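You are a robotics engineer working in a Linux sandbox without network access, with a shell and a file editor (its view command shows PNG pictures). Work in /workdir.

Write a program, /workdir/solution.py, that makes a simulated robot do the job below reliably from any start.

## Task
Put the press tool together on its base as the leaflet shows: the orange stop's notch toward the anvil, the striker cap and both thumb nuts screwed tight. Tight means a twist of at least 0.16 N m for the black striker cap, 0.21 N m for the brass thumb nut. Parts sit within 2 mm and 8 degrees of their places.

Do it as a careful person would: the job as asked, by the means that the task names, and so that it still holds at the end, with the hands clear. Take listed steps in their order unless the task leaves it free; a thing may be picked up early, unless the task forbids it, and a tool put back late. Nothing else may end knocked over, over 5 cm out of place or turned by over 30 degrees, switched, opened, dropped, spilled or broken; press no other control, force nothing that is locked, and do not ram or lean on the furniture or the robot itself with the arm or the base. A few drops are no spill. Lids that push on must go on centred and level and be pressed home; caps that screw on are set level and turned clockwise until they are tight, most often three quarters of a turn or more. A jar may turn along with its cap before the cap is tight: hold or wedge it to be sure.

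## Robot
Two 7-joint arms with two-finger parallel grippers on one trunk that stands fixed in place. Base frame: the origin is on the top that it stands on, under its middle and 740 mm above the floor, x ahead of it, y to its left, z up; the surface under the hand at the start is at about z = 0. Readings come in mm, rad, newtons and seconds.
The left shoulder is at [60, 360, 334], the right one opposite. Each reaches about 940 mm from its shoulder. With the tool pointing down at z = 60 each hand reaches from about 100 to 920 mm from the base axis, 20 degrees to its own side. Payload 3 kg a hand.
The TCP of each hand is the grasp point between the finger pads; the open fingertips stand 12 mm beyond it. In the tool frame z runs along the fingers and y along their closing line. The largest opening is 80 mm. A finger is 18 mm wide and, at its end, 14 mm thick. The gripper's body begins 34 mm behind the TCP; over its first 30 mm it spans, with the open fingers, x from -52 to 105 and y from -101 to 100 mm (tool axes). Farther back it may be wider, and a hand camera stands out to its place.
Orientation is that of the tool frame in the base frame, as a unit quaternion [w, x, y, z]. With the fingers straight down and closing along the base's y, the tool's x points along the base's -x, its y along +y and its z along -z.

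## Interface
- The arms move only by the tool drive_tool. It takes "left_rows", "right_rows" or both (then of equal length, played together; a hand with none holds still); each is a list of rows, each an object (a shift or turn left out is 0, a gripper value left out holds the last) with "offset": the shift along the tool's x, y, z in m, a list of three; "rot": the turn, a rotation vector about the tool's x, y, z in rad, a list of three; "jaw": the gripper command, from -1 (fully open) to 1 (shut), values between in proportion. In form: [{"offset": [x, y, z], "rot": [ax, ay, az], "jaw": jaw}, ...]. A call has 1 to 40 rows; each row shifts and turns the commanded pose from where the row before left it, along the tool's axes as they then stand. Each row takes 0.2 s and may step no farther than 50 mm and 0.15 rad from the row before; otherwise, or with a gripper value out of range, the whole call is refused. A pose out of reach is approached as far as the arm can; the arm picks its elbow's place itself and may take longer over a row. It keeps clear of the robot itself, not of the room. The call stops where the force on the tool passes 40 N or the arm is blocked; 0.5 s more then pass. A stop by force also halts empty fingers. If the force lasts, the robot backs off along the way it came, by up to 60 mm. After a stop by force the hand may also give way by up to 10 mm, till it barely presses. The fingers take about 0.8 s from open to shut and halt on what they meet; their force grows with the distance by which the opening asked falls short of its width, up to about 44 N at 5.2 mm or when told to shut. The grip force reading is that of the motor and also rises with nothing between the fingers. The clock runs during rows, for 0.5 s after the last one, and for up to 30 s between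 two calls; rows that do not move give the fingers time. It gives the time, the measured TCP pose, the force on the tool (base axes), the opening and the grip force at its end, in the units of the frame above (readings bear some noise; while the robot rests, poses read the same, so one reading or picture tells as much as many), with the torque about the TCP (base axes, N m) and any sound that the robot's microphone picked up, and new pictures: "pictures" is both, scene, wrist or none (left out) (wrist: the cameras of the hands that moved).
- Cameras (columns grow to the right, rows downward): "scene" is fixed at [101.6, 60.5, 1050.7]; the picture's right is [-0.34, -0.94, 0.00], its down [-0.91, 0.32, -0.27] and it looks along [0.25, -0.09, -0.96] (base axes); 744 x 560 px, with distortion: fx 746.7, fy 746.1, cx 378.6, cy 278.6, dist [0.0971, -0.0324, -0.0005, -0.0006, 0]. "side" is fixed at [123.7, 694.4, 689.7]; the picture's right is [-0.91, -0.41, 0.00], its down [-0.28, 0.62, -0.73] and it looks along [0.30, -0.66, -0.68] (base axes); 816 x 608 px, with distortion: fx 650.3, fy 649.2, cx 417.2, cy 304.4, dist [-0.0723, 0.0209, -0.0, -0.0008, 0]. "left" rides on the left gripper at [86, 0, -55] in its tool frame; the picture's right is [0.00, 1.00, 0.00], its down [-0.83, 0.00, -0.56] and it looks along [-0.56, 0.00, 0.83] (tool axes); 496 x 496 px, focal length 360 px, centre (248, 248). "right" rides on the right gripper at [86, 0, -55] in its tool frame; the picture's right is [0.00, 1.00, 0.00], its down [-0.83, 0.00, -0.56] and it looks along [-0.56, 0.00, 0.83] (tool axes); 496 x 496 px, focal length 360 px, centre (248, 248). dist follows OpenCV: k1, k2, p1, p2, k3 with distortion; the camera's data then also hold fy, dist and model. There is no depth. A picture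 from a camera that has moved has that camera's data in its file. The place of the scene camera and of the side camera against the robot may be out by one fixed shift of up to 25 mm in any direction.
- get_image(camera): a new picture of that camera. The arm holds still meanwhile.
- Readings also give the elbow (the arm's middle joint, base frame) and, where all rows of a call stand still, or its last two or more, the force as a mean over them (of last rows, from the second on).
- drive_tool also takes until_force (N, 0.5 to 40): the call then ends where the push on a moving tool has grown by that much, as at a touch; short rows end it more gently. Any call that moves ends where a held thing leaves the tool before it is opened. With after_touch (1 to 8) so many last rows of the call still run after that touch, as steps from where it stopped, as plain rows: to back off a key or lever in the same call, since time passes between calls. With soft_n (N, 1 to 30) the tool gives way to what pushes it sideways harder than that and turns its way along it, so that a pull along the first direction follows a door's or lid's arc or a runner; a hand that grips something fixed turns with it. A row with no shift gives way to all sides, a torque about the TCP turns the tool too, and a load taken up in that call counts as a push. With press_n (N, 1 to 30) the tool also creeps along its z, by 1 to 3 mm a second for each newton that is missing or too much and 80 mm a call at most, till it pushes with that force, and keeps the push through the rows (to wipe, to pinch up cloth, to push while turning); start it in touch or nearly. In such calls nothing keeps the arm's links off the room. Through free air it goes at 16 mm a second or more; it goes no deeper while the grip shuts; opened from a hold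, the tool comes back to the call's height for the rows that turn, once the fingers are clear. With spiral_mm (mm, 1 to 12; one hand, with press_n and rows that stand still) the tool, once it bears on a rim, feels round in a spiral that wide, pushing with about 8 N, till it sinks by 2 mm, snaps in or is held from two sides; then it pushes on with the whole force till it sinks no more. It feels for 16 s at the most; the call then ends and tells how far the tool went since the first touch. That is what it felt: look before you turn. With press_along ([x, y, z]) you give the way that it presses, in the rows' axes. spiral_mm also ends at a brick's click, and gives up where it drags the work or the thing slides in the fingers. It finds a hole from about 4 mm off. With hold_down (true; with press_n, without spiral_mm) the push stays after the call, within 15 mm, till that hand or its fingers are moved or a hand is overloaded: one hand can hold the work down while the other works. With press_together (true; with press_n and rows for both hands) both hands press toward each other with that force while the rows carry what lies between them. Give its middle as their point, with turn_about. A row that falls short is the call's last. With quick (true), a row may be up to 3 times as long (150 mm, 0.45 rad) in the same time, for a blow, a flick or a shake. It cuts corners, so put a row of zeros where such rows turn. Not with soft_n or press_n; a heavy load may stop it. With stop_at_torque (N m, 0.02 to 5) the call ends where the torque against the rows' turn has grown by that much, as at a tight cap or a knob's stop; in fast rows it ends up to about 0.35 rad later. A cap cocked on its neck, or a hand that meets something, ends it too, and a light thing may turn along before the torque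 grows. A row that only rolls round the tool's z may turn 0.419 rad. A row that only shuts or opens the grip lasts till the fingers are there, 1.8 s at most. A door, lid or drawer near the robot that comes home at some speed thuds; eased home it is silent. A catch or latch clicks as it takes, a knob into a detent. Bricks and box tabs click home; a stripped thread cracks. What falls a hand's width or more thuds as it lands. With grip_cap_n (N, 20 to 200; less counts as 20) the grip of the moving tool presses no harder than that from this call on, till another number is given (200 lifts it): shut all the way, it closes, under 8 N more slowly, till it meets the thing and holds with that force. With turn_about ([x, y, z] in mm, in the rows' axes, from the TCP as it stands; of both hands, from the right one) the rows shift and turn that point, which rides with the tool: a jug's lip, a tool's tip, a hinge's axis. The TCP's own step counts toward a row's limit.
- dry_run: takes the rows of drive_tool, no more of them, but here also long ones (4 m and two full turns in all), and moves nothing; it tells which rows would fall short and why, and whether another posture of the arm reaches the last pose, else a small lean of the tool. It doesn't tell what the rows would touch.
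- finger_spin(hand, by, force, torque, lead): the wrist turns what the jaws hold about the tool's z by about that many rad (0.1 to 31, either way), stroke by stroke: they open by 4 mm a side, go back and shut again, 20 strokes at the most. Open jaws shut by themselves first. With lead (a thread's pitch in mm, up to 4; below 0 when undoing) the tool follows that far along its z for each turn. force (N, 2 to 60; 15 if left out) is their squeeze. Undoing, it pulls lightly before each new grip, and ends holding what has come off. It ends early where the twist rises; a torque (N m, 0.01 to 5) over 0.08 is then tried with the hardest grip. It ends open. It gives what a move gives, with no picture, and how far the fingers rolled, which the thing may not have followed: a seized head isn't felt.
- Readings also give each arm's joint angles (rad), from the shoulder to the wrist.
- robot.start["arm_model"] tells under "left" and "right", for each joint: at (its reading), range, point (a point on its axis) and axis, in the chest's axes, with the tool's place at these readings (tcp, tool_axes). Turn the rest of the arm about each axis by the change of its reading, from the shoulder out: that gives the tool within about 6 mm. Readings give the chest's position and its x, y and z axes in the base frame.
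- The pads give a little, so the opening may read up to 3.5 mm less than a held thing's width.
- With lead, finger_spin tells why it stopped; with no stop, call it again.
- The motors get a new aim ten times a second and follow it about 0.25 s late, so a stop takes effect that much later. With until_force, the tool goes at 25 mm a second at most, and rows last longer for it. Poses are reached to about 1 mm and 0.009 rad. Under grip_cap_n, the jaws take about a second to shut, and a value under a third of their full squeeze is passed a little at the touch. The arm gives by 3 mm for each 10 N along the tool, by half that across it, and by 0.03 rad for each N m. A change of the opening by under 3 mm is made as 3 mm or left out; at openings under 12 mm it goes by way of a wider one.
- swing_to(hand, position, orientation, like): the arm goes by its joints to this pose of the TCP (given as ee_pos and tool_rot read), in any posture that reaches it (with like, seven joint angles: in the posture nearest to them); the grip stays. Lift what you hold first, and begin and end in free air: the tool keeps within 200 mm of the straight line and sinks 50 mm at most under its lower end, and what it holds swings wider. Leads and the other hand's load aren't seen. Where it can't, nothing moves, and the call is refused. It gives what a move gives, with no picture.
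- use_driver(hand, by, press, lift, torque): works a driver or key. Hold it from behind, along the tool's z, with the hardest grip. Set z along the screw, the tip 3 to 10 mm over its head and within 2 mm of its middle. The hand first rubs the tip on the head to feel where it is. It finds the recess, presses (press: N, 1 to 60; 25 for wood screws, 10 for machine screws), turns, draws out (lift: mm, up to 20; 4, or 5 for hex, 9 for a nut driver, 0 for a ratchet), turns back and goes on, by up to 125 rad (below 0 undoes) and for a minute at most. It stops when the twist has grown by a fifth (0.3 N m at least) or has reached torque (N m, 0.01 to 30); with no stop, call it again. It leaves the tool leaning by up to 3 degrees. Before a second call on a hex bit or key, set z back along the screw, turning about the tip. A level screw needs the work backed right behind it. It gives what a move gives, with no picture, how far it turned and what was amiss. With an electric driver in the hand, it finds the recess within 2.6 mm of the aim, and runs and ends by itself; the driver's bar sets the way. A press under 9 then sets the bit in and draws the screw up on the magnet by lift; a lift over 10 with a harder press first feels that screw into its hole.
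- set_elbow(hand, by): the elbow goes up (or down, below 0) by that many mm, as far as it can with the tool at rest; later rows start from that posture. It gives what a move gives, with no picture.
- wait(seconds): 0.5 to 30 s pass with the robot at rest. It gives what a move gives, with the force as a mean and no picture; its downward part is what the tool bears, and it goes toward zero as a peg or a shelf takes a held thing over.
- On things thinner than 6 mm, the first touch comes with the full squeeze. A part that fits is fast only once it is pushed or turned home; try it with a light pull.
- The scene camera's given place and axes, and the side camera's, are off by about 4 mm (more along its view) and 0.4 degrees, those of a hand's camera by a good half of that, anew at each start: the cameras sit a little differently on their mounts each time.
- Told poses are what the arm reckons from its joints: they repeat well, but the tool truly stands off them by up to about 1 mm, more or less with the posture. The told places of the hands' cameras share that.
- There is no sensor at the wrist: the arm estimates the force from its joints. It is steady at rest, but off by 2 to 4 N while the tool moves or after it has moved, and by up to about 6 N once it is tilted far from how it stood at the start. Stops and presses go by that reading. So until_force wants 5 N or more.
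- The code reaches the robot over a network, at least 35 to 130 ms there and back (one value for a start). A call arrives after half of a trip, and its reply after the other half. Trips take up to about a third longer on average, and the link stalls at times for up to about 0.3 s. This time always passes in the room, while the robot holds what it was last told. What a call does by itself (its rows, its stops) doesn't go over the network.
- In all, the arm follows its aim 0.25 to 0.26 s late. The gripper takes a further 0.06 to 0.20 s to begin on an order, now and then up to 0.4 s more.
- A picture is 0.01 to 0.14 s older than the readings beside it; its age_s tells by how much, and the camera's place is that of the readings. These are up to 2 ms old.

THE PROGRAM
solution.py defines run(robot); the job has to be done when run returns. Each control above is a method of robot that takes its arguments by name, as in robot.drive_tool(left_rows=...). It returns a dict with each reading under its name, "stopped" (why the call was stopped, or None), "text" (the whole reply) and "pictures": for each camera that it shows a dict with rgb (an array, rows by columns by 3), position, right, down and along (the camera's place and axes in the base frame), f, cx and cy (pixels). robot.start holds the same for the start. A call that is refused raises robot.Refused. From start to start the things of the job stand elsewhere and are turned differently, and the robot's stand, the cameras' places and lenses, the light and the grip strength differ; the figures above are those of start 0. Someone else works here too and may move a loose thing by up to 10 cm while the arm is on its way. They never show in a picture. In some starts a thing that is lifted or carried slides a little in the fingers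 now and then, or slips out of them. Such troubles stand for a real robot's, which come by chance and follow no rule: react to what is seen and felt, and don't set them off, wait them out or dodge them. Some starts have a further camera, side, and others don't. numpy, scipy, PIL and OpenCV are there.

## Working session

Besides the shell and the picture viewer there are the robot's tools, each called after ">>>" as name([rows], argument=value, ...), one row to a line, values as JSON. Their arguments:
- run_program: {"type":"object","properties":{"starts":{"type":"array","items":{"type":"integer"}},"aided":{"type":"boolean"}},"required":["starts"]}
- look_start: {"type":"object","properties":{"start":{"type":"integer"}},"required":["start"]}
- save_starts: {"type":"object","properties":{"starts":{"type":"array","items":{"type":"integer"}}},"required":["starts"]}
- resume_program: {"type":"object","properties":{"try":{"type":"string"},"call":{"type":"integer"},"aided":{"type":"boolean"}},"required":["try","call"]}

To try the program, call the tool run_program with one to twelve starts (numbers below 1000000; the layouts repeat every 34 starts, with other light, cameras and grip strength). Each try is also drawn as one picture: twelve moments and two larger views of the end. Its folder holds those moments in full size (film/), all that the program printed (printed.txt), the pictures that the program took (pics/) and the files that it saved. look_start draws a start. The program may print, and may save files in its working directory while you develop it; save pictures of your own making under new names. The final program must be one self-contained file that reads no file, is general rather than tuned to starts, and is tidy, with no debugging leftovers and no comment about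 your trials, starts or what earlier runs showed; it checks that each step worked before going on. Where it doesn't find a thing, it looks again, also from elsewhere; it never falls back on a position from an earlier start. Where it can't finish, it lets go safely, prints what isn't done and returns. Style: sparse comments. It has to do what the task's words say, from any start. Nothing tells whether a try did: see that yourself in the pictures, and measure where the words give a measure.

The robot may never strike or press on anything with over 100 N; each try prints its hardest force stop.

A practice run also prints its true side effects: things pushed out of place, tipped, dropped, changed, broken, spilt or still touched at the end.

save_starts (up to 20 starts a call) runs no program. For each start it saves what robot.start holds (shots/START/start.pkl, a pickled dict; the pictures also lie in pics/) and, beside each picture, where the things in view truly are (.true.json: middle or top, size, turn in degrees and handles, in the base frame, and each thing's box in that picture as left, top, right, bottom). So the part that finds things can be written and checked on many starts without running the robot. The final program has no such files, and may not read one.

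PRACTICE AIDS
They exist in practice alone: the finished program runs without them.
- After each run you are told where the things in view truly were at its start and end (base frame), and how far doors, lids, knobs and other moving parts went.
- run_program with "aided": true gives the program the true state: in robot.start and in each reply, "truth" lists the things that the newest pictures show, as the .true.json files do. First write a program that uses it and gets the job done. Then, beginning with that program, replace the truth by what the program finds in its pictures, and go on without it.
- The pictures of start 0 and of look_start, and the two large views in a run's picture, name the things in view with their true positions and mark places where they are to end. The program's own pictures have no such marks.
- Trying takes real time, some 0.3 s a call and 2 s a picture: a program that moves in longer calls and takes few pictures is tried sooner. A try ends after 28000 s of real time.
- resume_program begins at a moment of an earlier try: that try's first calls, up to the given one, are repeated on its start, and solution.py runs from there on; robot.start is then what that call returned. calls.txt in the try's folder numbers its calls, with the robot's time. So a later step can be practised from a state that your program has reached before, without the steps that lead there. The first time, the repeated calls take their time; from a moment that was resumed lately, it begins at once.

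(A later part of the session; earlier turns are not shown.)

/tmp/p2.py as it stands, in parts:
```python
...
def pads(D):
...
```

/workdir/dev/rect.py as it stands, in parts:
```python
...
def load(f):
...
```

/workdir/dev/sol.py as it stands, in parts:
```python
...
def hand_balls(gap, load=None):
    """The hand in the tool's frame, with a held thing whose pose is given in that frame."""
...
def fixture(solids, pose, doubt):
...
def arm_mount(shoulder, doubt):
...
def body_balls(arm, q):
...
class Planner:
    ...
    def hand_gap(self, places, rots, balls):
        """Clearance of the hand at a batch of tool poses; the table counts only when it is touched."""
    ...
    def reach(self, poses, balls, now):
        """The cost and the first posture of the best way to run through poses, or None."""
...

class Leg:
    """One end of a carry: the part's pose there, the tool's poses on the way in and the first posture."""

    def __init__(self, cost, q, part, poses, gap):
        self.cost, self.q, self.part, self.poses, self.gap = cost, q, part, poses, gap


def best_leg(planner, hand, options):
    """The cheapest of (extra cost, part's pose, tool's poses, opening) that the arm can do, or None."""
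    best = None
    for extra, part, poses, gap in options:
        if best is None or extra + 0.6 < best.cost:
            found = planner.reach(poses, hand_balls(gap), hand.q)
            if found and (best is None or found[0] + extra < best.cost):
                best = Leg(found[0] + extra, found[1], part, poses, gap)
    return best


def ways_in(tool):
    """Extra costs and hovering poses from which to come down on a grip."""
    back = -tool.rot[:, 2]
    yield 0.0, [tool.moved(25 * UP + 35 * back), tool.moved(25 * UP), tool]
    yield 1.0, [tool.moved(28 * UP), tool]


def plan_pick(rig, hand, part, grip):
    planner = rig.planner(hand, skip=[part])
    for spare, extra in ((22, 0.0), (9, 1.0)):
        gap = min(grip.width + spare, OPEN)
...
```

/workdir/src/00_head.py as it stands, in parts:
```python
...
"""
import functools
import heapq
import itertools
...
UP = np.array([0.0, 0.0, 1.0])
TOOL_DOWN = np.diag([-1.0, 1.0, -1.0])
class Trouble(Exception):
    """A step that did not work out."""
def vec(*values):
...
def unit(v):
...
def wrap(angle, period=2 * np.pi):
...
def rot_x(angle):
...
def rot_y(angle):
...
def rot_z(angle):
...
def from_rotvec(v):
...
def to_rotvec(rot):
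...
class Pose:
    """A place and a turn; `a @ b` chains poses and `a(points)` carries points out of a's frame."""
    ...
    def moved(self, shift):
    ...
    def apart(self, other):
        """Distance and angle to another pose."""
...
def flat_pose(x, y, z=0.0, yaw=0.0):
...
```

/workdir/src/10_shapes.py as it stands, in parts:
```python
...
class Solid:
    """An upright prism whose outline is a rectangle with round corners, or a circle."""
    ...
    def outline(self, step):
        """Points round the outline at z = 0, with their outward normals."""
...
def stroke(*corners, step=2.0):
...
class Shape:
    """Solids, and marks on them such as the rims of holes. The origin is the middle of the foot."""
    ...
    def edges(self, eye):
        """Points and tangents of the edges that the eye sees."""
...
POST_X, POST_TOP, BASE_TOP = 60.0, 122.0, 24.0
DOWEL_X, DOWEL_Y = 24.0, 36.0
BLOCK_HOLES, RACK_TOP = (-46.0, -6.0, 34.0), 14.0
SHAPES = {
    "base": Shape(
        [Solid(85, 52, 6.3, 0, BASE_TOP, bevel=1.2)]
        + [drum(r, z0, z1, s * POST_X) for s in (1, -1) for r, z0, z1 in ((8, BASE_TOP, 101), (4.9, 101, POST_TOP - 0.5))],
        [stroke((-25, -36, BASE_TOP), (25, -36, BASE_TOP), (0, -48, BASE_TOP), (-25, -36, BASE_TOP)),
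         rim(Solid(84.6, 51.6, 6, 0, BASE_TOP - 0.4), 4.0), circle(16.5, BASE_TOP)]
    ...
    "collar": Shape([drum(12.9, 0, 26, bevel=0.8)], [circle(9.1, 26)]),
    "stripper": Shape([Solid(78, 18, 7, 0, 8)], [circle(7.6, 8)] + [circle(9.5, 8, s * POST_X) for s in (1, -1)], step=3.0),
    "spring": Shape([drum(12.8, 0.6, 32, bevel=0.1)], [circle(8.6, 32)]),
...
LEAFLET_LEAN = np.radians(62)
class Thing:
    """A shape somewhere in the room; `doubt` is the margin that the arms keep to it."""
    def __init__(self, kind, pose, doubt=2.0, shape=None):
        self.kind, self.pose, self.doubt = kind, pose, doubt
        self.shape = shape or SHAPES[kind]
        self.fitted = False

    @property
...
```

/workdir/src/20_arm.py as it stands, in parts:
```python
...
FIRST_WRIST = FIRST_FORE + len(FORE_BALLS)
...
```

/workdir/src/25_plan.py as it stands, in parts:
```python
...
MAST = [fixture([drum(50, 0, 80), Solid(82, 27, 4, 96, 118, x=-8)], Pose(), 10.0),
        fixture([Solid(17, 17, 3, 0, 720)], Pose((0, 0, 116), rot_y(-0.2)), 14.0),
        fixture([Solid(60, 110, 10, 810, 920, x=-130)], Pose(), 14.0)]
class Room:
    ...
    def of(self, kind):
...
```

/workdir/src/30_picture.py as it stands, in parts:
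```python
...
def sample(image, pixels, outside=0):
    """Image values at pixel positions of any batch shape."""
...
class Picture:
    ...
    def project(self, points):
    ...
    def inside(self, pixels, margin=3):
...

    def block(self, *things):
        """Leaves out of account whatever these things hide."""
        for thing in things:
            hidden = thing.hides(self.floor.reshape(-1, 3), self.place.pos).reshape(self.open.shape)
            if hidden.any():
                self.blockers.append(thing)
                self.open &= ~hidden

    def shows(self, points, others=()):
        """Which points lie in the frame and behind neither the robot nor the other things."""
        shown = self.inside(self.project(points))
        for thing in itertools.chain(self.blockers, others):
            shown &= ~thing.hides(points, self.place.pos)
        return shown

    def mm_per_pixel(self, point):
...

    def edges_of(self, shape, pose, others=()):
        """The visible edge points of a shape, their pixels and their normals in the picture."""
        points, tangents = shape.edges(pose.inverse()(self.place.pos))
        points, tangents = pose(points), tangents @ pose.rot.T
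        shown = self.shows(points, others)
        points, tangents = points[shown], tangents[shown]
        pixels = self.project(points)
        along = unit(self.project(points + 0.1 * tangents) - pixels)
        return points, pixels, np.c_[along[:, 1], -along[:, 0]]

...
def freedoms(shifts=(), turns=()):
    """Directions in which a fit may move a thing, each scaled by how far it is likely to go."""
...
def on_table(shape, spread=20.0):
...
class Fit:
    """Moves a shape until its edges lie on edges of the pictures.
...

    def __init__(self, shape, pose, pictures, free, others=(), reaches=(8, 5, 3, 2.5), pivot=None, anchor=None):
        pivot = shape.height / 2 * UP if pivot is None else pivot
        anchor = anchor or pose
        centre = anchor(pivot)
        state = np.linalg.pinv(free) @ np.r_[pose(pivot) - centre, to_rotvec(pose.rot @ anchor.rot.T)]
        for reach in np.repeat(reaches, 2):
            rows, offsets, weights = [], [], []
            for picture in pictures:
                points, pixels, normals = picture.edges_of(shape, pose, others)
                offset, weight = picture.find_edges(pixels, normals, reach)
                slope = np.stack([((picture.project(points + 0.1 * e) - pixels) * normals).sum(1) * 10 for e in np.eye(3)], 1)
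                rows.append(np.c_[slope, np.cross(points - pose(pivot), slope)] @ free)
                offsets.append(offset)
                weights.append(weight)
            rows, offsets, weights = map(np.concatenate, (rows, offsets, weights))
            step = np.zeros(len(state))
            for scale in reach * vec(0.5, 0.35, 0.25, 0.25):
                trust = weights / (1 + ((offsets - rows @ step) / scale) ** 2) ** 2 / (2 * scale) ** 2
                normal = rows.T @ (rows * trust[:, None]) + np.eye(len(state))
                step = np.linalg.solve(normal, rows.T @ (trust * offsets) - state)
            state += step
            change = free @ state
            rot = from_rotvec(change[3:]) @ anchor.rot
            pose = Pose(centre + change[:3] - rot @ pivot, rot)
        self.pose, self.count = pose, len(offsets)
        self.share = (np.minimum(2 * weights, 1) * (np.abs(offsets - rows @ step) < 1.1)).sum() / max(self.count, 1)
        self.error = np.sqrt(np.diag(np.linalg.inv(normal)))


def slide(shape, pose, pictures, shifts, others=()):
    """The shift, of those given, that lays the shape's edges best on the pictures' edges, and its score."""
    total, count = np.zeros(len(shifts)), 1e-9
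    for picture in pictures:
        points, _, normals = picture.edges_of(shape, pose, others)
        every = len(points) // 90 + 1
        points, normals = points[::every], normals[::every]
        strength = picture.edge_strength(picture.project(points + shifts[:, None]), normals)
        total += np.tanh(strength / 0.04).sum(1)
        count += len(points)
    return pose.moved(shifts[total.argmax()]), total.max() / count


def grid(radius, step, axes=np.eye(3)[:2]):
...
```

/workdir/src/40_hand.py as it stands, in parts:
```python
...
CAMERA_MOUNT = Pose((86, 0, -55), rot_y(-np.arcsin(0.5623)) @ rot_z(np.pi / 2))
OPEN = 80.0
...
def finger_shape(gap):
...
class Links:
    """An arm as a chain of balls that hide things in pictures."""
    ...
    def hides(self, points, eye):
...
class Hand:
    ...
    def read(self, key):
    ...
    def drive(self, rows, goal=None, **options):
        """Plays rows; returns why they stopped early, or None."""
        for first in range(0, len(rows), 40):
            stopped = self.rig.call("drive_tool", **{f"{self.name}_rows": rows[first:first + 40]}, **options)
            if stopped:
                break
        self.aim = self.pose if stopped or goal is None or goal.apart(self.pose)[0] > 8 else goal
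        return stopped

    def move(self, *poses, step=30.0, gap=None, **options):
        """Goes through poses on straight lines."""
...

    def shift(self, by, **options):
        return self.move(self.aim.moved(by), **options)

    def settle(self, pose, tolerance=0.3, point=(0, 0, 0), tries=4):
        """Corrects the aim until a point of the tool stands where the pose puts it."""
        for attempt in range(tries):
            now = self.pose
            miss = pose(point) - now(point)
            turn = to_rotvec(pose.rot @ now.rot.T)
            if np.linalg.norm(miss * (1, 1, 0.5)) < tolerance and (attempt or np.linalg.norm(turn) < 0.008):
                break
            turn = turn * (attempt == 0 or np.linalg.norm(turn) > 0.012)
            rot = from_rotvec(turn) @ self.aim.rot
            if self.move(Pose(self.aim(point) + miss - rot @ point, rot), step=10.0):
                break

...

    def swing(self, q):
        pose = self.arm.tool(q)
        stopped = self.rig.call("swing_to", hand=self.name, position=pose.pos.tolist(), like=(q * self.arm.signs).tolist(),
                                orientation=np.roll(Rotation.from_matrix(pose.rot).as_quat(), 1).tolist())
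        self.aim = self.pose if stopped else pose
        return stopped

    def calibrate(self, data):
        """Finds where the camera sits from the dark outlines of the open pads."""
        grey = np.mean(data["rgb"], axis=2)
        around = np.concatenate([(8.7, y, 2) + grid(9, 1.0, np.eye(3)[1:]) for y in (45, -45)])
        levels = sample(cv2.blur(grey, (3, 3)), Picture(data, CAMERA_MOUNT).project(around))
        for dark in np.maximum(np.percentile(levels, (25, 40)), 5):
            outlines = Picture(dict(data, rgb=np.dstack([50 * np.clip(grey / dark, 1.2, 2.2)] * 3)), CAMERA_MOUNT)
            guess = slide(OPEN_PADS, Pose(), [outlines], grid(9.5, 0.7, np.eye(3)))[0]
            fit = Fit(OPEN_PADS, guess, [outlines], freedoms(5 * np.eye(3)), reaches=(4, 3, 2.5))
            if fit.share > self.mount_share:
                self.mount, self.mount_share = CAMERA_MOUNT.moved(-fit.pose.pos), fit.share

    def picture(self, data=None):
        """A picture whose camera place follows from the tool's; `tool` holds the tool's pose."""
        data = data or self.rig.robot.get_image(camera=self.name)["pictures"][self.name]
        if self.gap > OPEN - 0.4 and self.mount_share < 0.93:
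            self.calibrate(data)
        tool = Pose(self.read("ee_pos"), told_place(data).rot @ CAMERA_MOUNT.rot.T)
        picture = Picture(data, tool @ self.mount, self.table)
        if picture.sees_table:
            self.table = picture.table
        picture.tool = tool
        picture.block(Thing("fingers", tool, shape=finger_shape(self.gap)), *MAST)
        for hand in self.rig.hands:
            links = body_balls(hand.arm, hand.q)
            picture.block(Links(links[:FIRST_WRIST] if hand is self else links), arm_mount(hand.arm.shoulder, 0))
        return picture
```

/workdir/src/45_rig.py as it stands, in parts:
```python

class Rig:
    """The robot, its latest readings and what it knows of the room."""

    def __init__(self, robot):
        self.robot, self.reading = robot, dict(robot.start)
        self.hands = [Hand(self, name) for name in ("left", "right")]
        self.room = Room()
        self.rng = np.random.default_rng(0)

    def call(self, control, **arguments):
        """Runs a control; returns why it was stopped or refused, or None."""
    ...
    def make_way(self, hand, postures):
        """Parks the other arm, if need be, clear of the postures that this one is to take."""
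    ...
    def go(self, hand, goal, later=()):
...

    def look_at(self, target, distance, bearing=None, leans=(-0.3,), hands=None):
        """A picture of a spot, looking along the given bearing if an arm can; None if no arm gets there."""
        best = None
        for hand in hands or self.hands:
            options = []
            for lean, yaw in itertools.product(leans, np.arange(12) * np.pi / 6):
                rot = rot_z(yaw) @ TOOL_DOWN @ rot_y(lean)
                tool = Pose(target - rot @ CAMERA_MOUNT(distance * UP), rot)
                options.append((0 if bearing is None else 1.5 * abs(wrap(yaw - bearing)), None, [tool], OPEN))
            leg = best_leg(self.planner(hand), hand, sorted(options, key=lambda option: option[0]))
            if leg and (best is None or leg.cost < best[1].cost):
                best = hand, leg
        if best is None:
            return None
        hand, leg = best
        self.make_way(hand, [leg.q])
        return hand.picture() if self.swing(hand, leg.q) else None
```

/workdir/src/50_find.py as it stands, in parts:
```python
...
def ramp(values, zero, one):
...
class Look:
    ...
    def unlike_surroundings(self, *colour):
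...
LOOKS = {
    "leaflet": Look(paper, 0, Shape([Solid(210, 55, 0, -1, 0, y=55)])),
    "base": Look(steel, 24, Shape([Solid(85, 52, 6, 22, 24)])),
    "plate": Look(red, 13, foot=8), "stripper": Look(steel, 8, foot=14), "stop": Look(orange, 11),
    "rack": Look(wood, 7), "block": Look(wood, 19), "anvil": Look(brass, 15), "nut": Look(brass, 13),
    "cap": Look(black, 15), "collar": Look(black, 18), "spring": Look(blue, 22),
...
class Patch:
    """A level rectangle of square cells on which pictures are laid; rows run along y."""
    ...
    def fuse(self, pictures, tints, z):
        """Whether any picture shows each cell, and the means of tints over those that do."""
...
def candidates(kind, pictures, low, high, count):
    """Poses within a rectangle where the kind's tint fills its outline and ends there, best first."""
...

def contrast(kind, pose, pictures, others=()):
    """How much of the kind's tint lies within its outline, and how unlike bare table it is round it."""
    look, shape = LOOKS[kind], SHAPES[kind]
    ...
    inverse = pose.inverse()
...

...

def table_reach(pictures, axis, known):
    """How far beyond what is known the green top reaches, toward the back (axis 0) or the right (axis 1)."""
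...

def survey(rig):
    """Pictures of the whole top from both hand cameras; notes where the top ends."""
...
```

```bash
cd /workdir && python3 - <<'E'
s=open('src/00_head.py').read()
s=s.replace("import functools\n","import collections\nimport copy\nimport functools\n")
open('src/00_head.py','w').write(s)

s=open('src/10_shapes.py').read()
s=s.replace("        self.fitted = False\n","")
open('src/10_shapes.py','w').write(s)

s=open('src/30_picture.py').read()
a=s.index("    def block(self"); b=s.index("    def shows(")
s=s[:a]+'''    def without(self, *things):
        """The same picture, leaving out of account whatever these things hide."""
        view = copy.copy(self)
        for thing in things:
            hidden = thing.hides(self.floor.reshape(-1, 3), self.place.pos).reshape(self.open.shape)
            if hidden.any():
                view.blockers, view.open = view.blockers + [thing], view.open & ~hidden
        return view

'''+s[b:]
s=s.replace('''    def shows(self, points, others=()):
        """Which points lie in the frame and behind neither the robot nor the other things."""
        shown = self.inside(self.project(points))
        for thing in itertools.chain(self.blockers, others):
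''','''    def shows(self, points):
        """Which points lie in the frame and behind nothing."""
        shown = self.inside(self.project(points))
        for thing in self.blockers if shown.any() else ():
''')
s=s.replace("def edges_of(self, shape, pose, others=()):","def edges_of(self, shape, pose):").replace("self.shows(points, others)","self.shows(points)")
s=s.replace("pictures, free, others=(), reaches=(8, 5, 3, 2.5), pivot=None, anchor=None):","pictures, free, reaches, pivot=None, anchor=None):")
s=s.replace("picture.edges_of(shape, pose, others)","picture.edges_of(shape, pose)").replace("def slide(shape, pose, pictures, shifts, others=()):","def slide(shape, pose, pictures, shifts):")
s=s.replace('''    """The shift, of those given, that lays the shape's edges best on the pictures' edges, and its score."""
    total, count = np.zeros(len(shifts)), 1e-9
''','''    """The pose after that shift, of those given, which lays the shape's edges best on the pictures' edges."""
    total = -1e-3 * np.linalg.norm(shifts, axis=1)
''').replace('''        count += len(points)
    return pose.moved(shifts[total.argmax()]), total.max() / count''','''    return pose.moved(shifts[total.argmax()])''')
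open('src/30_picture.py','w').write(s)

s=open('src/40_hand.py').read()
s=s.replace("np.eye(3)))[0]","np.eye(3)))").replace("freedoms(5 * np.eye(3)), reaches=(4, 3, 2.5))","freedoms(5 * np.eye(3)), (4, 3, 2.5))")
a=s.index('        picture.block(Thing("fingers"')
s=s[:a]+'''        robot = [Thing("fingers", tool, shape=finger_shape(self.gap))] + MAST
        for hand in self.rig.hands:
            links = body_balls(hand.arm, hand.q)
            robot += [Links(links[:FIRST_WRIST] if hand is self else links), arm_mount(hand.arm.shoulder, 0)]
        return picture.without(*robot)
'''
s=s.replace('''        self.aim = self.pose if stopped or goal is None or goal.apart(self.pose)[0] > 8 else goal
        return stopped
''','''        if not stopped and goal and np.any(np.greater(goal.apart(self.pose), (7, 0.08))):
            stopped = "fell short"
        self.aim = self.pose if stopped or goal is None else goal
        return stopped
''')
s=s.replace('''    def shift(self, by, **options):''','''    def must_move(self, *poses, **options):
        stopped = self.move(*poses, **options)
        if stopped:
            raise Trouble(f"the {self.name} hand did not get through: {stopped}")

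    def shift(self, by, **options):''')
a=s.index("    def settle("); b=s.index("    def swing(")
s=s[:a]+'''    def settle(self, pose, point=(0, 0, 0)):
        """Corrects the aim until a point of the tool stands where the pose puts it."""
        for tolerance in (0.5, 0.7):
            now = self.pose
            miss, turn = pose(point) - now(point), to_rotvec(pose.rot @ now.rot.T)
            if np.linalg.norm(miss * (1, 1, 0.5)) < tolerance and np.linalg.norm(turn) < 0.012:
                break
            rot = from_rotvec(0.8 * turn) @ self.aim.rot
            self.must_move(Pose(self.aim(point) + 0.7 * miss - rot @ point, rot))

    def set_jaws(self, gap):
        self.drive([{"jaw": 1 - min(gap, OPEN) / 40}], self.aim)

'''+s[b:]
open('src/40_hand.py','w').write(s)

s=open('src/50_find.py').read()
a=s.index('def contrast('); b=s.index('def table_reach')
s=s[:a]+'''def tint_shares(kind, pose, pictures):
    """How much of the kind's tint lies within its outline, how little of it looks like bare table
    round it, and how many whole views of it that rests on."""
    look, shape = LOOKS[kind], SHAPES[kind]
    face = look.face if look.face and kind != "leaflet" else shape
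    inverse, size = pose.inverse(), np.hypot(face.radius, face.height / 2) + 8
    within, around, views = [[]], [[]], 0.0
    for picture in pictures:
        eye = picture.place.pos
        points = pose(np.mean([s.centre for s in face.solids], 0)) + grid(size, size / 16, picture.place.rot.T[:2])
        shown = picture.shows(points + 0.3 * size * unit(eye - points))
        if shown.any():
            inner, close, near = (face.hides(inverse(2 * points - eye), inverse(eye), grow) for grow in (-0.4, 2, 8))
            colour = sample(picture.colours, picture.project(points))
            within.append(look.tint(*colour[inner & shown].T))
            around.append(look.unlike_surroundings(*colour[near & ~close & shown].T))
            views += (inner & shown).sum() / max(inner.sum(), 1)
    return *(values.sum() / max(len(values), 1) for values in map(np.concatenate, (within, around))), views


class Sighting(Thing):
    """A thing fitted to pictures from a guess of its pose, with a score from 0 to 1.

    The guess is first slid by up to `spread` along the given axes, level ones if there are none.
    """

    def __init__(self, kind, guess, pictures, spread=8.0, free=None, axes=np.eye(3)[:2], pivot=None):
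        shape = SHAPES[kind]
        views = sorted(((len(p.edges_of(shape, guess)[0]) / np.linalg.norm(p.place.pos - guess.pos) ** 2, p)
                        for p in pictures), key=lambda view: -view[0])
        pictures = [p for worth, p in views[:3] if worth >= 0.1 * views[0][0]]
        fine = max(pictures[0].mm_per_pixel(guess(shape.height * UP)), 0.2)
        guess = slide(shape, guess, pictures, grid(spread, max(1.5 * fine, spread / 12), axes))
        reaches = (5, 3, 2.5) if shape.round else (np.clip(spread / fine, 8, 16), 8, 5, 3, 2.5)
        self.fit = Fit(shape, guess, pictures, on_table(shape) if free is None else free, reaches, pivot)
        super().__init__(kind, self.fit.pose, 1.0 + 1.5 * fine)
        self.cover = self.fit.count / len(shape.edges(self.pose.inverse()(pictures[0].place.pos))[0])
        self.tinted, self.crowded, _ = tint_shares(kind, self.pose, pictures)
        self.score = self.fit.share * ramp(self.tinted - 0.7 * self.crowded, 0, 0.5) * ramp(self.cover, 0, 0.6)


def plate_sighting(kind, guess, pictures, spread):
    """The best fit of a plate that lies level on the rack or the table, or else aslant."""
    eye = min((p.place.pos for p in pictures), key=lambda pos: np.linalg.norm(pos - guess.pos))
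    ray = (eye - guess.pos) / (eye - guess.pos)[2]
    tries = [Sighting(kind, flat_pose(*(guess.pos + (z - guess.pos[2]) * ray), guess.yaw), pictures, spread)
             for z in (RACK_TOP, 0)]
    for roll in (0, 0.3, -0.3) if max(t.score for t in tries) < 0.8 else ():
        slant = Sighting(kind, guess @ Pose(rot=rot_x(roll)), pictures, spread, freedoms(15 * np.eye(3), 0.3 * np.eye(3)))
        lowest = slant.pose(SHAPES[kind].solids[0].outline(8.0)[0])[:, 2].min()
        slant.pose = slant.pose.moved(max(-lowest, 0) * ray)
        slant.score *= 0.88 if kind == "plate" else 0.75
        tries.append(slant)
    return max(tries, key=lambda t: t.score)


def best_sighting(kind, guess, pictures):
    """The best fit near a guess, over the ways in which the kind may lie there."""
    if kind == "leaflet":
        return Sighting(kind, guess @ Pose(rot=rot_x(LEAFLET_LEAN)), pictures, 35.0)
    if kind in ("plate", "stripper"):
        return plate_sighting(kind, guess, pictures, 10.0)
    turns = (0, np.pi) if kind in ("base", "stop", "block") else (0,)
    tries = [Sighting(kind, guess @ flat_pose(0, 0, 0, turn), pictures) for turn in turns]
    if kind == "stop" and max(t.score for t in tries) < 0.6:
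        tries += [Sighting(kind, guess @ flat_pose(0, 0, 0, turn + off), pictures, 20.0)
                  for turn in turns for off in (-0.25, 0, 0.25)]
    return max(tries, key=lambda t: t.score)


def dowels_in(block, pictures):
    tries = [Sighting("dowel", block.pose @ flat_pose(x, 0, 6), pictures, 3.0) for x in BLOCK_HOLES]
    return sorted((t for t in tries if t.tinted > 0.3), key=lambda t: -t.tinted)


STOCK = (("leaflet", "leaflet"), ("base",), ("plate",), ("stripper",), ("block",), ("rack",), ("stop",),
         ("anvil", "nut", "nut"), ("cap", "collar", "collar"), ("spring", "spring"), ("punch",), ("dowel", "dowel"))


def inventory(room, pictures, wanted):
    """Adds wanted things to the room, large ones first so that they explain what lies behind them."""
    floor = np.concatenate([p.floor[p.open][:, :2] for p in pictures] + [np.zeros((0, 2))])
    low = np.maximum(floor.min(0, initial=1e3), (-50, room.right_wall))
    high = np.minimum(floor.max(0, initial=-1e3), (room.back_wall, 720))
    pictures = [p.without(*room.things) for p in pictures if (low < high).all()]
    for group in STOCK if pictures else ():
        count = sum(wanted[kind] for kind in set(group))
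        seen = [best_sighting(kind, pose, pictures) for kind in set(group) - {"dowel"} if wanted[kind]
                for pose in candidates(kind, pictures, low, high, count + 1)]
        seen = sorted((s for s in seen if s.score > 0.35), key=lambda s: -s.score)
        if "dowel" in group and count:
            seen = [dowel for block in room.of("block") for dowel in dowels_in(block, pictures)]
        found = []
        for thing in seen:
            if wanted[thing.kind] and all(np.linalg.norm(thing.middle - t.middle) > 20 for t in found):
                wanted[thing.kind] -= 1
                found.append(thing)
        room.things += found
        pictures = [p.without(*found) for p in pictures]


def leaflet_stand(leaflet):
    steps = [Solid(210, 100 - y / 2, 0, 0, (y - 4) * np.tan(LEAFLET_LEAN), y=100 + y / 2) for y in (35, 70, 105, 135)]
    return fixture(steps, flat_pose(*leaflet.pose.pos, leaflet.pose.yaw), 6.0)


def clutter(room, pictures):
    """Boxes round whatever else covers the table."""
    patch = Patch((120, room.right_wall + 25), (room.back_wall - 40, 720), 4.0)
    seen, bare = patch.fuse([p.without(*room.things) for p in pictures], [green], 15.0)
    covered = cv2.morphologyEx(np.uint8(seen & (bare < 0.15)), cv2.MORPH_OPEN, np.ones((6, 6)))
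    boxes = map(cv2.minAreaRect, cv2.findContours(covered, cv2.RETR_EXTERNAL, cv2.CHAIN_APPROX_SIMPLE)[0])
    return [Thing("clutter", flat_pose(*(patch.low + patch.step * vec(*middle)), 0, np.radians(angle)), 4.0,
                  Shape([Solid(*(patch.step * vec(*size) / 2), 0, 0, 45)])) for middle, size, angle in boxes]


'''+s[b:]
a=s.index('def survey(')
s=s[:a]+'''def sweep(rig, shift=0.0):
    """Pictures of the whole top from the hand cameras."""
    left, right = rig.hands
    count = int((400 - rig.room.right_wall) / 290)
    pictures = []
    for k, y in enumerate(np.linspace(rig.room.right_wall + 190, 310, count + 1) + shift):
        for x, bearing in ((170, np.pi), (490, 0))[::1 - 2 * (k % 2)]:
            pictures += rig.look_at(vec(x, y, 0), 440, bearing + shift / 200, [left if y > 60 else right])
    return pictures


def survey(rig):
    """Finds where the top ends, keeping high above whatever may stand on it; returns its pictures."""
    room, right = rig.room, rig.hands[1]
    room.right_wall = min(room.right_wall, right.pose.pos[1] - 110)
    for hand in rig.hands:
        hand.picture(rig.robot.start["pictures"][hand.name])
        hand.shift(max(370 - hand.pose.pos[2], 0) * UP, gap=OPEN)
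    room.things = [fixture([Solid(200, 1500, 0, 0, 290)], flat_pose(640, 0), 0),
                   fixture([Solid(500, 1500, 0, 0, 130)], flat_pose(300, 0), 0)]
    pictures = []
    for _ in range(4):
        known = room.right_wall
        pictures += rig.look_at(vec(380, known + 30, 0), 440, -np.pi / 2, [right])
        room.right_wall = min(known, table_reach(pictures, 1, known))
        if room.right_wall > known - 170:
            break
    pictures += sweep(rig)
    room.back_wall = max(room.back_wall, table_reach(pictures, 0, room.back_wall))
    room.things = []
    return pictures
'''
open('src/50_find.py','w').write(s)

s=open('src/45_rig.py').read()
a=s.index('    def look_at(')
s=s[:a]+'''    def look_at(self, target, distance, bearing=None, hands=None):
        """A list with a picture of a spot, looking along the bearing if an arm can; empty if no arm gets there."""
        options = []
        for lean, yaw in itertools.product((-0.3, 0.0), np.arange(12) * np.pi / 6):
            rot = rot_z(yaw) @ TOOL_DOWN @ rot_y(lean)
            tool = Pose(target - rot @ CAMERA_MOUNT(distance * UP), rot)
            options.append(Leg(0 if bearing is None else 1.5 * abs(wrap(yaw - bearing)), [tool], OPEN))
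        legs = [best_leg(self.planner(hand), hand, options) for hand in hands or self.hands if not hand.load]
        for leg in sorted(filter(None, legs), key=lambda leg: leg.cost):
            self.make_way(leg.hand, [leg.q])
            if self.swing(leg.hand, leg.q):
                return [leg.hand.picture()]
        return []
'''
s=s.replace('''

class Rig:''','''

class Leg:
    """Poses that a hand runs through with a given opening, and the pose of the part at the last of them.

    Once it is planned, `hand` is the hand and `q` its posture at the first pose.
    """

    def __init__(self, cost, poses, gap, part=None):
        self.cost, self.poses, self.gap, self.part = cost, poses, gap, part
        self.hand = self.q = None


def best_leg(planner, hand, options, limit=np.inf):
    """The cheapest of the legs that the arm can run, or None."""
    best = None
    for option in sorted(options, key=lambda leg: leg.cost):
        if option.cost + 0.6 > limit:
            break
        found = planner.reach(option.poses, hand_balls(option.gap), hand.q)
        if found and found[0] + option.cost < limit:
            best = copy.copy(option)
            best.cost, best.hand, best.q = found[0] + option.cost, hand, found[1]
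            limit = best.cost
    return best


class Rig:''')
open('src/45_rig.py','w').write(s)
E
cat > src/60_carry.py <<'E'


# ---------------------------------------------------------------- grips and seats

class Grip:
    """A way to hold a part: the tool's pose in the part's frame, the fingertips reaching down to `floor`."""

    def __init__(self, width, floor, lean=0.0, yaw=0.0, along=0.0, cost=0.0, askew=0.0):
        height = floor + 12 * np.cos(lean) + 9 * abs(np.sin(lean))
        self.tool = Pose(rot=rot_x(askew)) @ Pose((along, 0, height), rot_z(yaw) @ TOOL_DOWN @ rot_y(lean))
        self.width, self.askew = width, askew
        self.cost = cost + (1.0 + 1.5 * abs(lean) if lean else 0) + 6 * abs(askew)


LEANS = (0.0, 0.35, -0.3, 0.6, 0.85)
GRIPS = {
    "anvil": [Grip(30, 12, lean) for lean in LEANS],
    "dowel": [Grip(8, 18, lean) for lean in LEANS],
    "stop": [Grip(72, 2, lean, yaw) for lean in LEANS for yaw in (np.pi / 2, -np.pi / 2)]
    + [Grip(22, 2, lean, yaw, along, 1.0) for lean in LEANS[:3] for yaw in (0, np.pi) for along in (24, -24)],
    "collar": [Grip(26, 14, lean) for lean in LEANS],
    "stripper": [Grip(36, 1, lean, 0, along, abs(along) / 20) for lean in LEANS[:3] for along in (-2, 25, -25)],
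    "spring": [Grip(26, 20, lean) for lean in LEANS],
    "plate": [Grip(46, 2, lean, 0, along, abs(along) / 15) for lean in LEANS[:4] for along in (0, 25, -25)],
    "punch": [Grip(20, 57, lean) for lean in LEANS],
    "cap": [Grip(38, 5, lean) for lean in LEANS],
    "nut": [Grip(32, 6, lean) for lean in LEANS],
}
# A plate that lies aslant leaves no room under its low side for a finger square to it.
ASKEW_GRIPS = [Grip(48, 1, lean, 0, along, abs(along) / 15, askew) for lean in LEANS[:3]
               for along in (0, 20, -20, 35, -35) for askew in (0.15, -0.15, 0.3, -0.3)]


def equivalents(kind, pose):
    """The poses in which a part looks the same as in this one."""
    count = 24 if SHAPES[kind].round else 1 if kind == "stop" else 2
    return [pose @ flat_pose(0, 0, 0, 2 * np.pi * k / count) for k in range(count)]


class Load(Thing):
    """A part in the fingers; its pose is in the tool's frame."""

    def __init__(self, kind, pose, grip):
        super().__init__(kind, pose)
        self.width, self.askew = grip.width, grip.askew


class Seat:
    """Where a part belongs, in the base's frame.

    Its foot first meets the work at height `entry`; the fingers may let go `drops` above the seat.
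    """

    def __init__(self, kind, x, y, z, entry, drops=(0,), torque=None):
        self.kind, self.pose, self.depth = kind, flat_pose(x, y, z), entry - z
        self.drops, self.torque = drops, torque
        self.part, self.tight = None, False


def leaflet_seats():
    sides = (-1, 1)
    return [
        Seat("anvil", 0, 0, 14, BASE_TOP),
        *(Seat("dowel", s * DOWEL_X, DOWEL_Y, 14, BASE_TOP) for s in sides),
        Seat("stop", 0, DOWEL_Y - 2, BASE_TOP, 48),
        *(Seat("collar", s * POST_X, 0, BASE_TOP, POST_TOP, (41, 47)) for s in sides),
        Seat("stripper", 0, 0, 50, POST_TOP, (0, 10, 22, 34)),
        *(Seat("spring", s * POST_X, 0, 58, POST_TOP, (2, 8, 16)) for s in sides),
        Seat("plate", 0, 0, 90, POST_TOP),
        Seat("punch", 0, 0, 51.5, 110, (0, 4)),
        Seat("cap", 0, 0, 105, 119, torque=0.16),
        *(Seat("nut", s * POST_X, 0, 104, POST_TOP, torque=0.21) for s in sides),
    ]


HOVER = 18.0


def ways_in(tool):
    """Extra costs and poses by which to come down to a tool pose."""
    yield 0.0, [tool.moved(25 * UP - 35 * tool.rot[:, 2]), tool.moved(25 * UP), tool]
    yield 1.0, [tool.moved(28 * UP), tool]


def plan_pick(rig, hand, part, grip, limit=np.inf):
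    options = [Leg(extra + cost, poses, min(grip.width + spare, OPEN), pose)
               for spare, extra in ((22, 0.0), (9, 1.0)) for pose in equivalents(part.kind, part.pose)
               for cost, poses in ways_in(pose @ grip.tool)]
    return best_leg(rig.planner(hand, skip=[part]), hand, options, limit)


def plan_place(rig, hand, load, base, seat, skip=()):
    """The leg that brings a load down to its seat; a plate first stops aside, where it doesn't hide the base."""
    planner, gap, options = rig.planner(hand, skip), min(load.width + 8, OPEN), []
    for drop, pose in itertools.product(seat.drops, equivalents(seat.kind, base.pose @ seat.pose)):
        tool, cost = pose @ load.pose.inverse(), 0.1 * (drop - seat.drops[0])
        poses = [tool.moved((seat.depth + HOVER) * UP), tool.moved(drop * UP)]
        sides = (1, -1) if seat.kind in ("stripper", "plate") else ()
        for aside in (poses[0].moved(105 * s * pose.rot[:, 1]) for s in sides):
            if planner.hand_gap(aside.pos[None], aside.rot[None], hand_balls(gap, load)) > 8:
                options.append(Leg(cost, [aside] + poses, gap, pose))
        options.append(Leg(cost + 2.0 * bool(sides), poses, gap, pose))
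    return best_leg(planner, hand, options)


def plan_rest(rig, hand, load, spot, skip=()):
    """The leg that sets a load down upright on a spot of the table."""
    held = Pose(load.pose.pos, load.pose.rot @ rot_x(load.askew / 2))
    options = [Leg(cost, poses, min(load.width + 14, OPEN), pose)
               for pose in (flat_pose(*spot, 0, k * np.pi / 6) for k in range(12))
               for cost, poses in ways_in(pose.moved(25 * abs(load.askew) * UP) @ held.inverse())]
    return best_leg(rig.planner(hand, skip), hand, options)


def free_spots(room, radius, near, skip=()):
    """Spots of bare table with room for a part and the fingers, roomy ones near a place first."""
    spots = np.array([(x, y, 5.0) for x in range(200, 500, 25) for y in np.arange(room.right_wall + 130, 480, 25)])
    things = [t for t in room.things if t not in skip] + [arm_mount((60, y), 80.0) for y in (360, -360)]
    space = np.min([t.distance(spots) for t in things], axis=0) - radius
    merit = np.where(space > 22, np.minimum(space, 90) - 0.15 * np.linalg.norm(spots - near, axis=1), -np.inf)
    while merit.max() > -np.inf:
        spot = spots[merit.argmax()]
        merit[np.linalg.norm(spots - spot, axis=1) < 70] = -np.inf
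        yield spot[:2]


def plan_turn(rig, part):
    """The leg that brings a hand down round a screwed part and rolls it by one stroke."""
    grip = GRIPS[part.kind][0]
    for sweep in (2.4, 1.2, 0.6):
        tools = [pose @ grip.tool for pose in equivalents(part.kind, part.pose)]
        options = [Leg(0.0, [tool.moved(45 * UP), tool, tool @ flat_pose(0, 0, 0, sweep)], grip.width + 8) for tool in tools]
        legs = [best_leg(rig.planner(hand, [part]), hand, options) for hand in rig.hands]
        if any(legs):
            return min(filter(None, legs), key=lambda leg: leg.cost), sweep
    raise Trouble(f"no hand can turn the {part.kind}")
E
cat > src/70_job.py <<'E'


# ---------------------------------------------------------------- the job

THREAD_LEAD = 1.5 / (2 * np.pi)


class Job:
    """Brings the parts to their seats one by one, looking before and after each move."""

    def __init__(self, rig):
        self.rig, self.room = rig, rig.room
        self.seats = leaflet_seats()
        self.setbacks = collections.Counter()

    # ---- knowing where things are

    @property
    def base(self):
        return self.room.of("base")[0]

    def loose(self, *kinds):
        seated = [seat.part for seat in self.seats]
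        return [t for t in self.room.things if t.kind in kinds and t not in seated]

    def unaccounted(self):
        wanted = collections.Counter(kind for group in STOCK[1:] for kind in group)
        wanted.subtract(t.kind for t in self.room.things + [hand.load for hand in self.rig.hands] if t)
        return +wanted

    def view(self, picture, thing):
        """A picture in which all else near the thing only hides it."""
        near = [t for t in self.room.things if t is not thing and t.kind != "clutter" and t.distance(thing.middle) < 220]
        return picture.without(*near)

    def gone(self, pictures):
        """The loose things that the pictures fail to show where they were."""
        things = self.loose("block", *GRIPS)
        shares = [tint_shares(t.kind, t.pose, [self.view(p, t) for p in pictures if p.inside(p.project(t.middle))]) for t in things]
        return [t for t, (tinted, _, views) in zip(things, shares) if views > 0.6 and tinted < 0.2]

    def forget(self, *things):
        self.room.things = [t for t in self.room.things if t not in things]

    def look_over(self, pictures):
        self.forget(*self.gone(pictures))
        inventory(self.room, pictures, self.unaccounted())

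    def take_stock(self):
        pictures = survey(self.rig)
        inventory(self.room, pictures, self.unaccounted() + collections.Counter(leaflet=2))
        for leaflet in self.room.of("leaflet"):
            leaflet.doubt = 12.0
            self.room.things.append(leaflet_stand(leaflet))
        self.room.things += clutter(self.room, pictures)
        for shift in (110, -110):
            if set(self.unaccounted()) - {"rack"}:
                self.search(sweep(self.rig, shift))
        if not self.room.of("base"):
            raise Trouble("the base was not found")

    def search(self, pictures):
        """Looks for what is missing, also where only clutter was made out."""
        boxes = self.room.of("clutter")
        self.forget(*boxes)
        self.look_over(pictures)
        self.room.things += [box for box in boxes if all(box.distance(t.middle) > 0 for t in self.loose(*GRIPS))]

    def find_near(self, spot):
        """Looks for what is missing round the spot where it was last."""
        for distance, bearing in ((330, None), (400, 2.1), (400, -2.1)):
            self.search(self.rig.look_at(spot * (1, 1, 0), distance, bearing))
            if not set(self.unaccounted()) - {"rack"}:
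                break

    def find_base(self, picture):
        """Refits the base, and with it all that is seated; False if it isn't where it was."""
        seen = Sighting("base", self.base.pose, [self.view(picture, self.base)], 5.0, on_table(self.base.shape, 3.0))
        if seen.fit.share < 0.45:
            return False
        self.base.pose, self.base.doubt = seen.pose, 1.0
        for seat in self.seats:
            if seat.part:
                seat.part.pose = seen.pose @ seat.pose
        return True

    def find_part(self, picture, part):
        """Refits a loose part; returns how it has shifted, or None if it isn't there."""
        pictures = [self.view(picture, part)]
        if part.kind in ("plate", "stripper"):
            seen = plate_sighting(part.kind, part.pose, pictures, 8.0)
        else:
            seen = Sighting(part.kind, part.pose, pictures, 3.0 if part.kind == "dowel" else 7.0)
        if seen.score < 0.3:
            return None
        change = seen.pose @ part.pose.inverse()
        part.pose, part.doubt = seen.pose, 1.0
        return change

    def find_load(self, hand, picture):
        """Refits the part in the fingers, which can only have slid or pivoted between the pads."""
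        load, (across, closing, _) = hand.load, picture.tool.rot.T
        free = freedoms([0.7 * across, 4 * np.cross(across, closing)], [0.05 * closing])
        seen = Sighting(load.kind, picture.tool @ load.pose, [picture], 0.0, free, pivot=load.pose.inverse().pos)
        if seen.fit.share > 0.45:
            load.pose = picture.tool.inverse() @ seen.pose

    # ---- picking and setting down

    def holder(self):
        return next((hand for hand in self.rig.hands if hand.load), None)

    def check_hold(self, hand):
        if abs(hand.gap + 1.5 - hand.load.width) > 4.5:
            kind, hand.load = hand.load.kind, None
            raise Trouble(f"the {kind} is not in the fingers")

    def best_pick(self, part, grips, onward):
        """The cheapest leg and grip for a part after which `onward(hand, load)` finds a leg too."""
        best, limit = None, np.inf
        options = [(grip.cost + 2.5 * self.setbacks[hand, grip], hand, grip) for grip in grips for hand in self.rig.hands]
        for cost, hand, grip in sorted(options, key=lambda o: o[0] + np.linalg.norm(o[1].arm.shoulder - part.pose.pos) / 1e4):
            pick = cost + 2.5 < limit and plan_pick(self.rig, hand, part, grip, limit - cost - 1)
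            later = pick and onward(hand, Load(part.kind, grip.tool.inverse(), grip))
            if later and cost + pick.cost + later.cost < limit:
                best, limit = (pick, grip, later), cost + pick.cost + later.cost
        return best

    def direct_pick(self, part, seat):
        return self.best_pick(part, GRIPS[part.kind], lambda hand, load: plan_place(self.rig, hand, load, self.base, seat, [part]))

    def rest_leg(self, hand, load, skip=()):
        """A leg to a free spot from which the part can go on to its seat."""
        seat = next(seat for seat in self.seats if seat.kind == load.kind and not seat.part)
        spare = None
        for spot in itertools.islice(free_spots(self.room, load.shape.radius, self.base.pose.pos, skip), 8):
            leg = plan_rest(self.rig, hand, load, spot, skip)
            if leg:
                spare, things = spare or leg, self.room.things
                self.forget(*skip)
                onward = self.direct_pick(Thing(load.kind, leg.part), seat)
                self.room.things = things
                if onward:
                    return leg
        return spare

    def pick(self, part, leg, grip, later):
        """Takes a part up, unless a look shows that the plan no longer fits."""
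        hand = leg.hand
        self.setbacks[hand, grip] += 1
        hand.set_jaws(leg.gap)
        self.rig.go(hand, leg.q, [later.q])
        start = part.pose
        for stage in (leg.poses[:1], leg.poses[1:]):
            change = part.pose @ start.inverse()
            if stage is not leg.poses[:1] and len(stage) > 1:
                hand.must_move(*(change @ pose for pose in stage[:-1]))
        raise NotImplementedError
E
```

```text
(no output)
```

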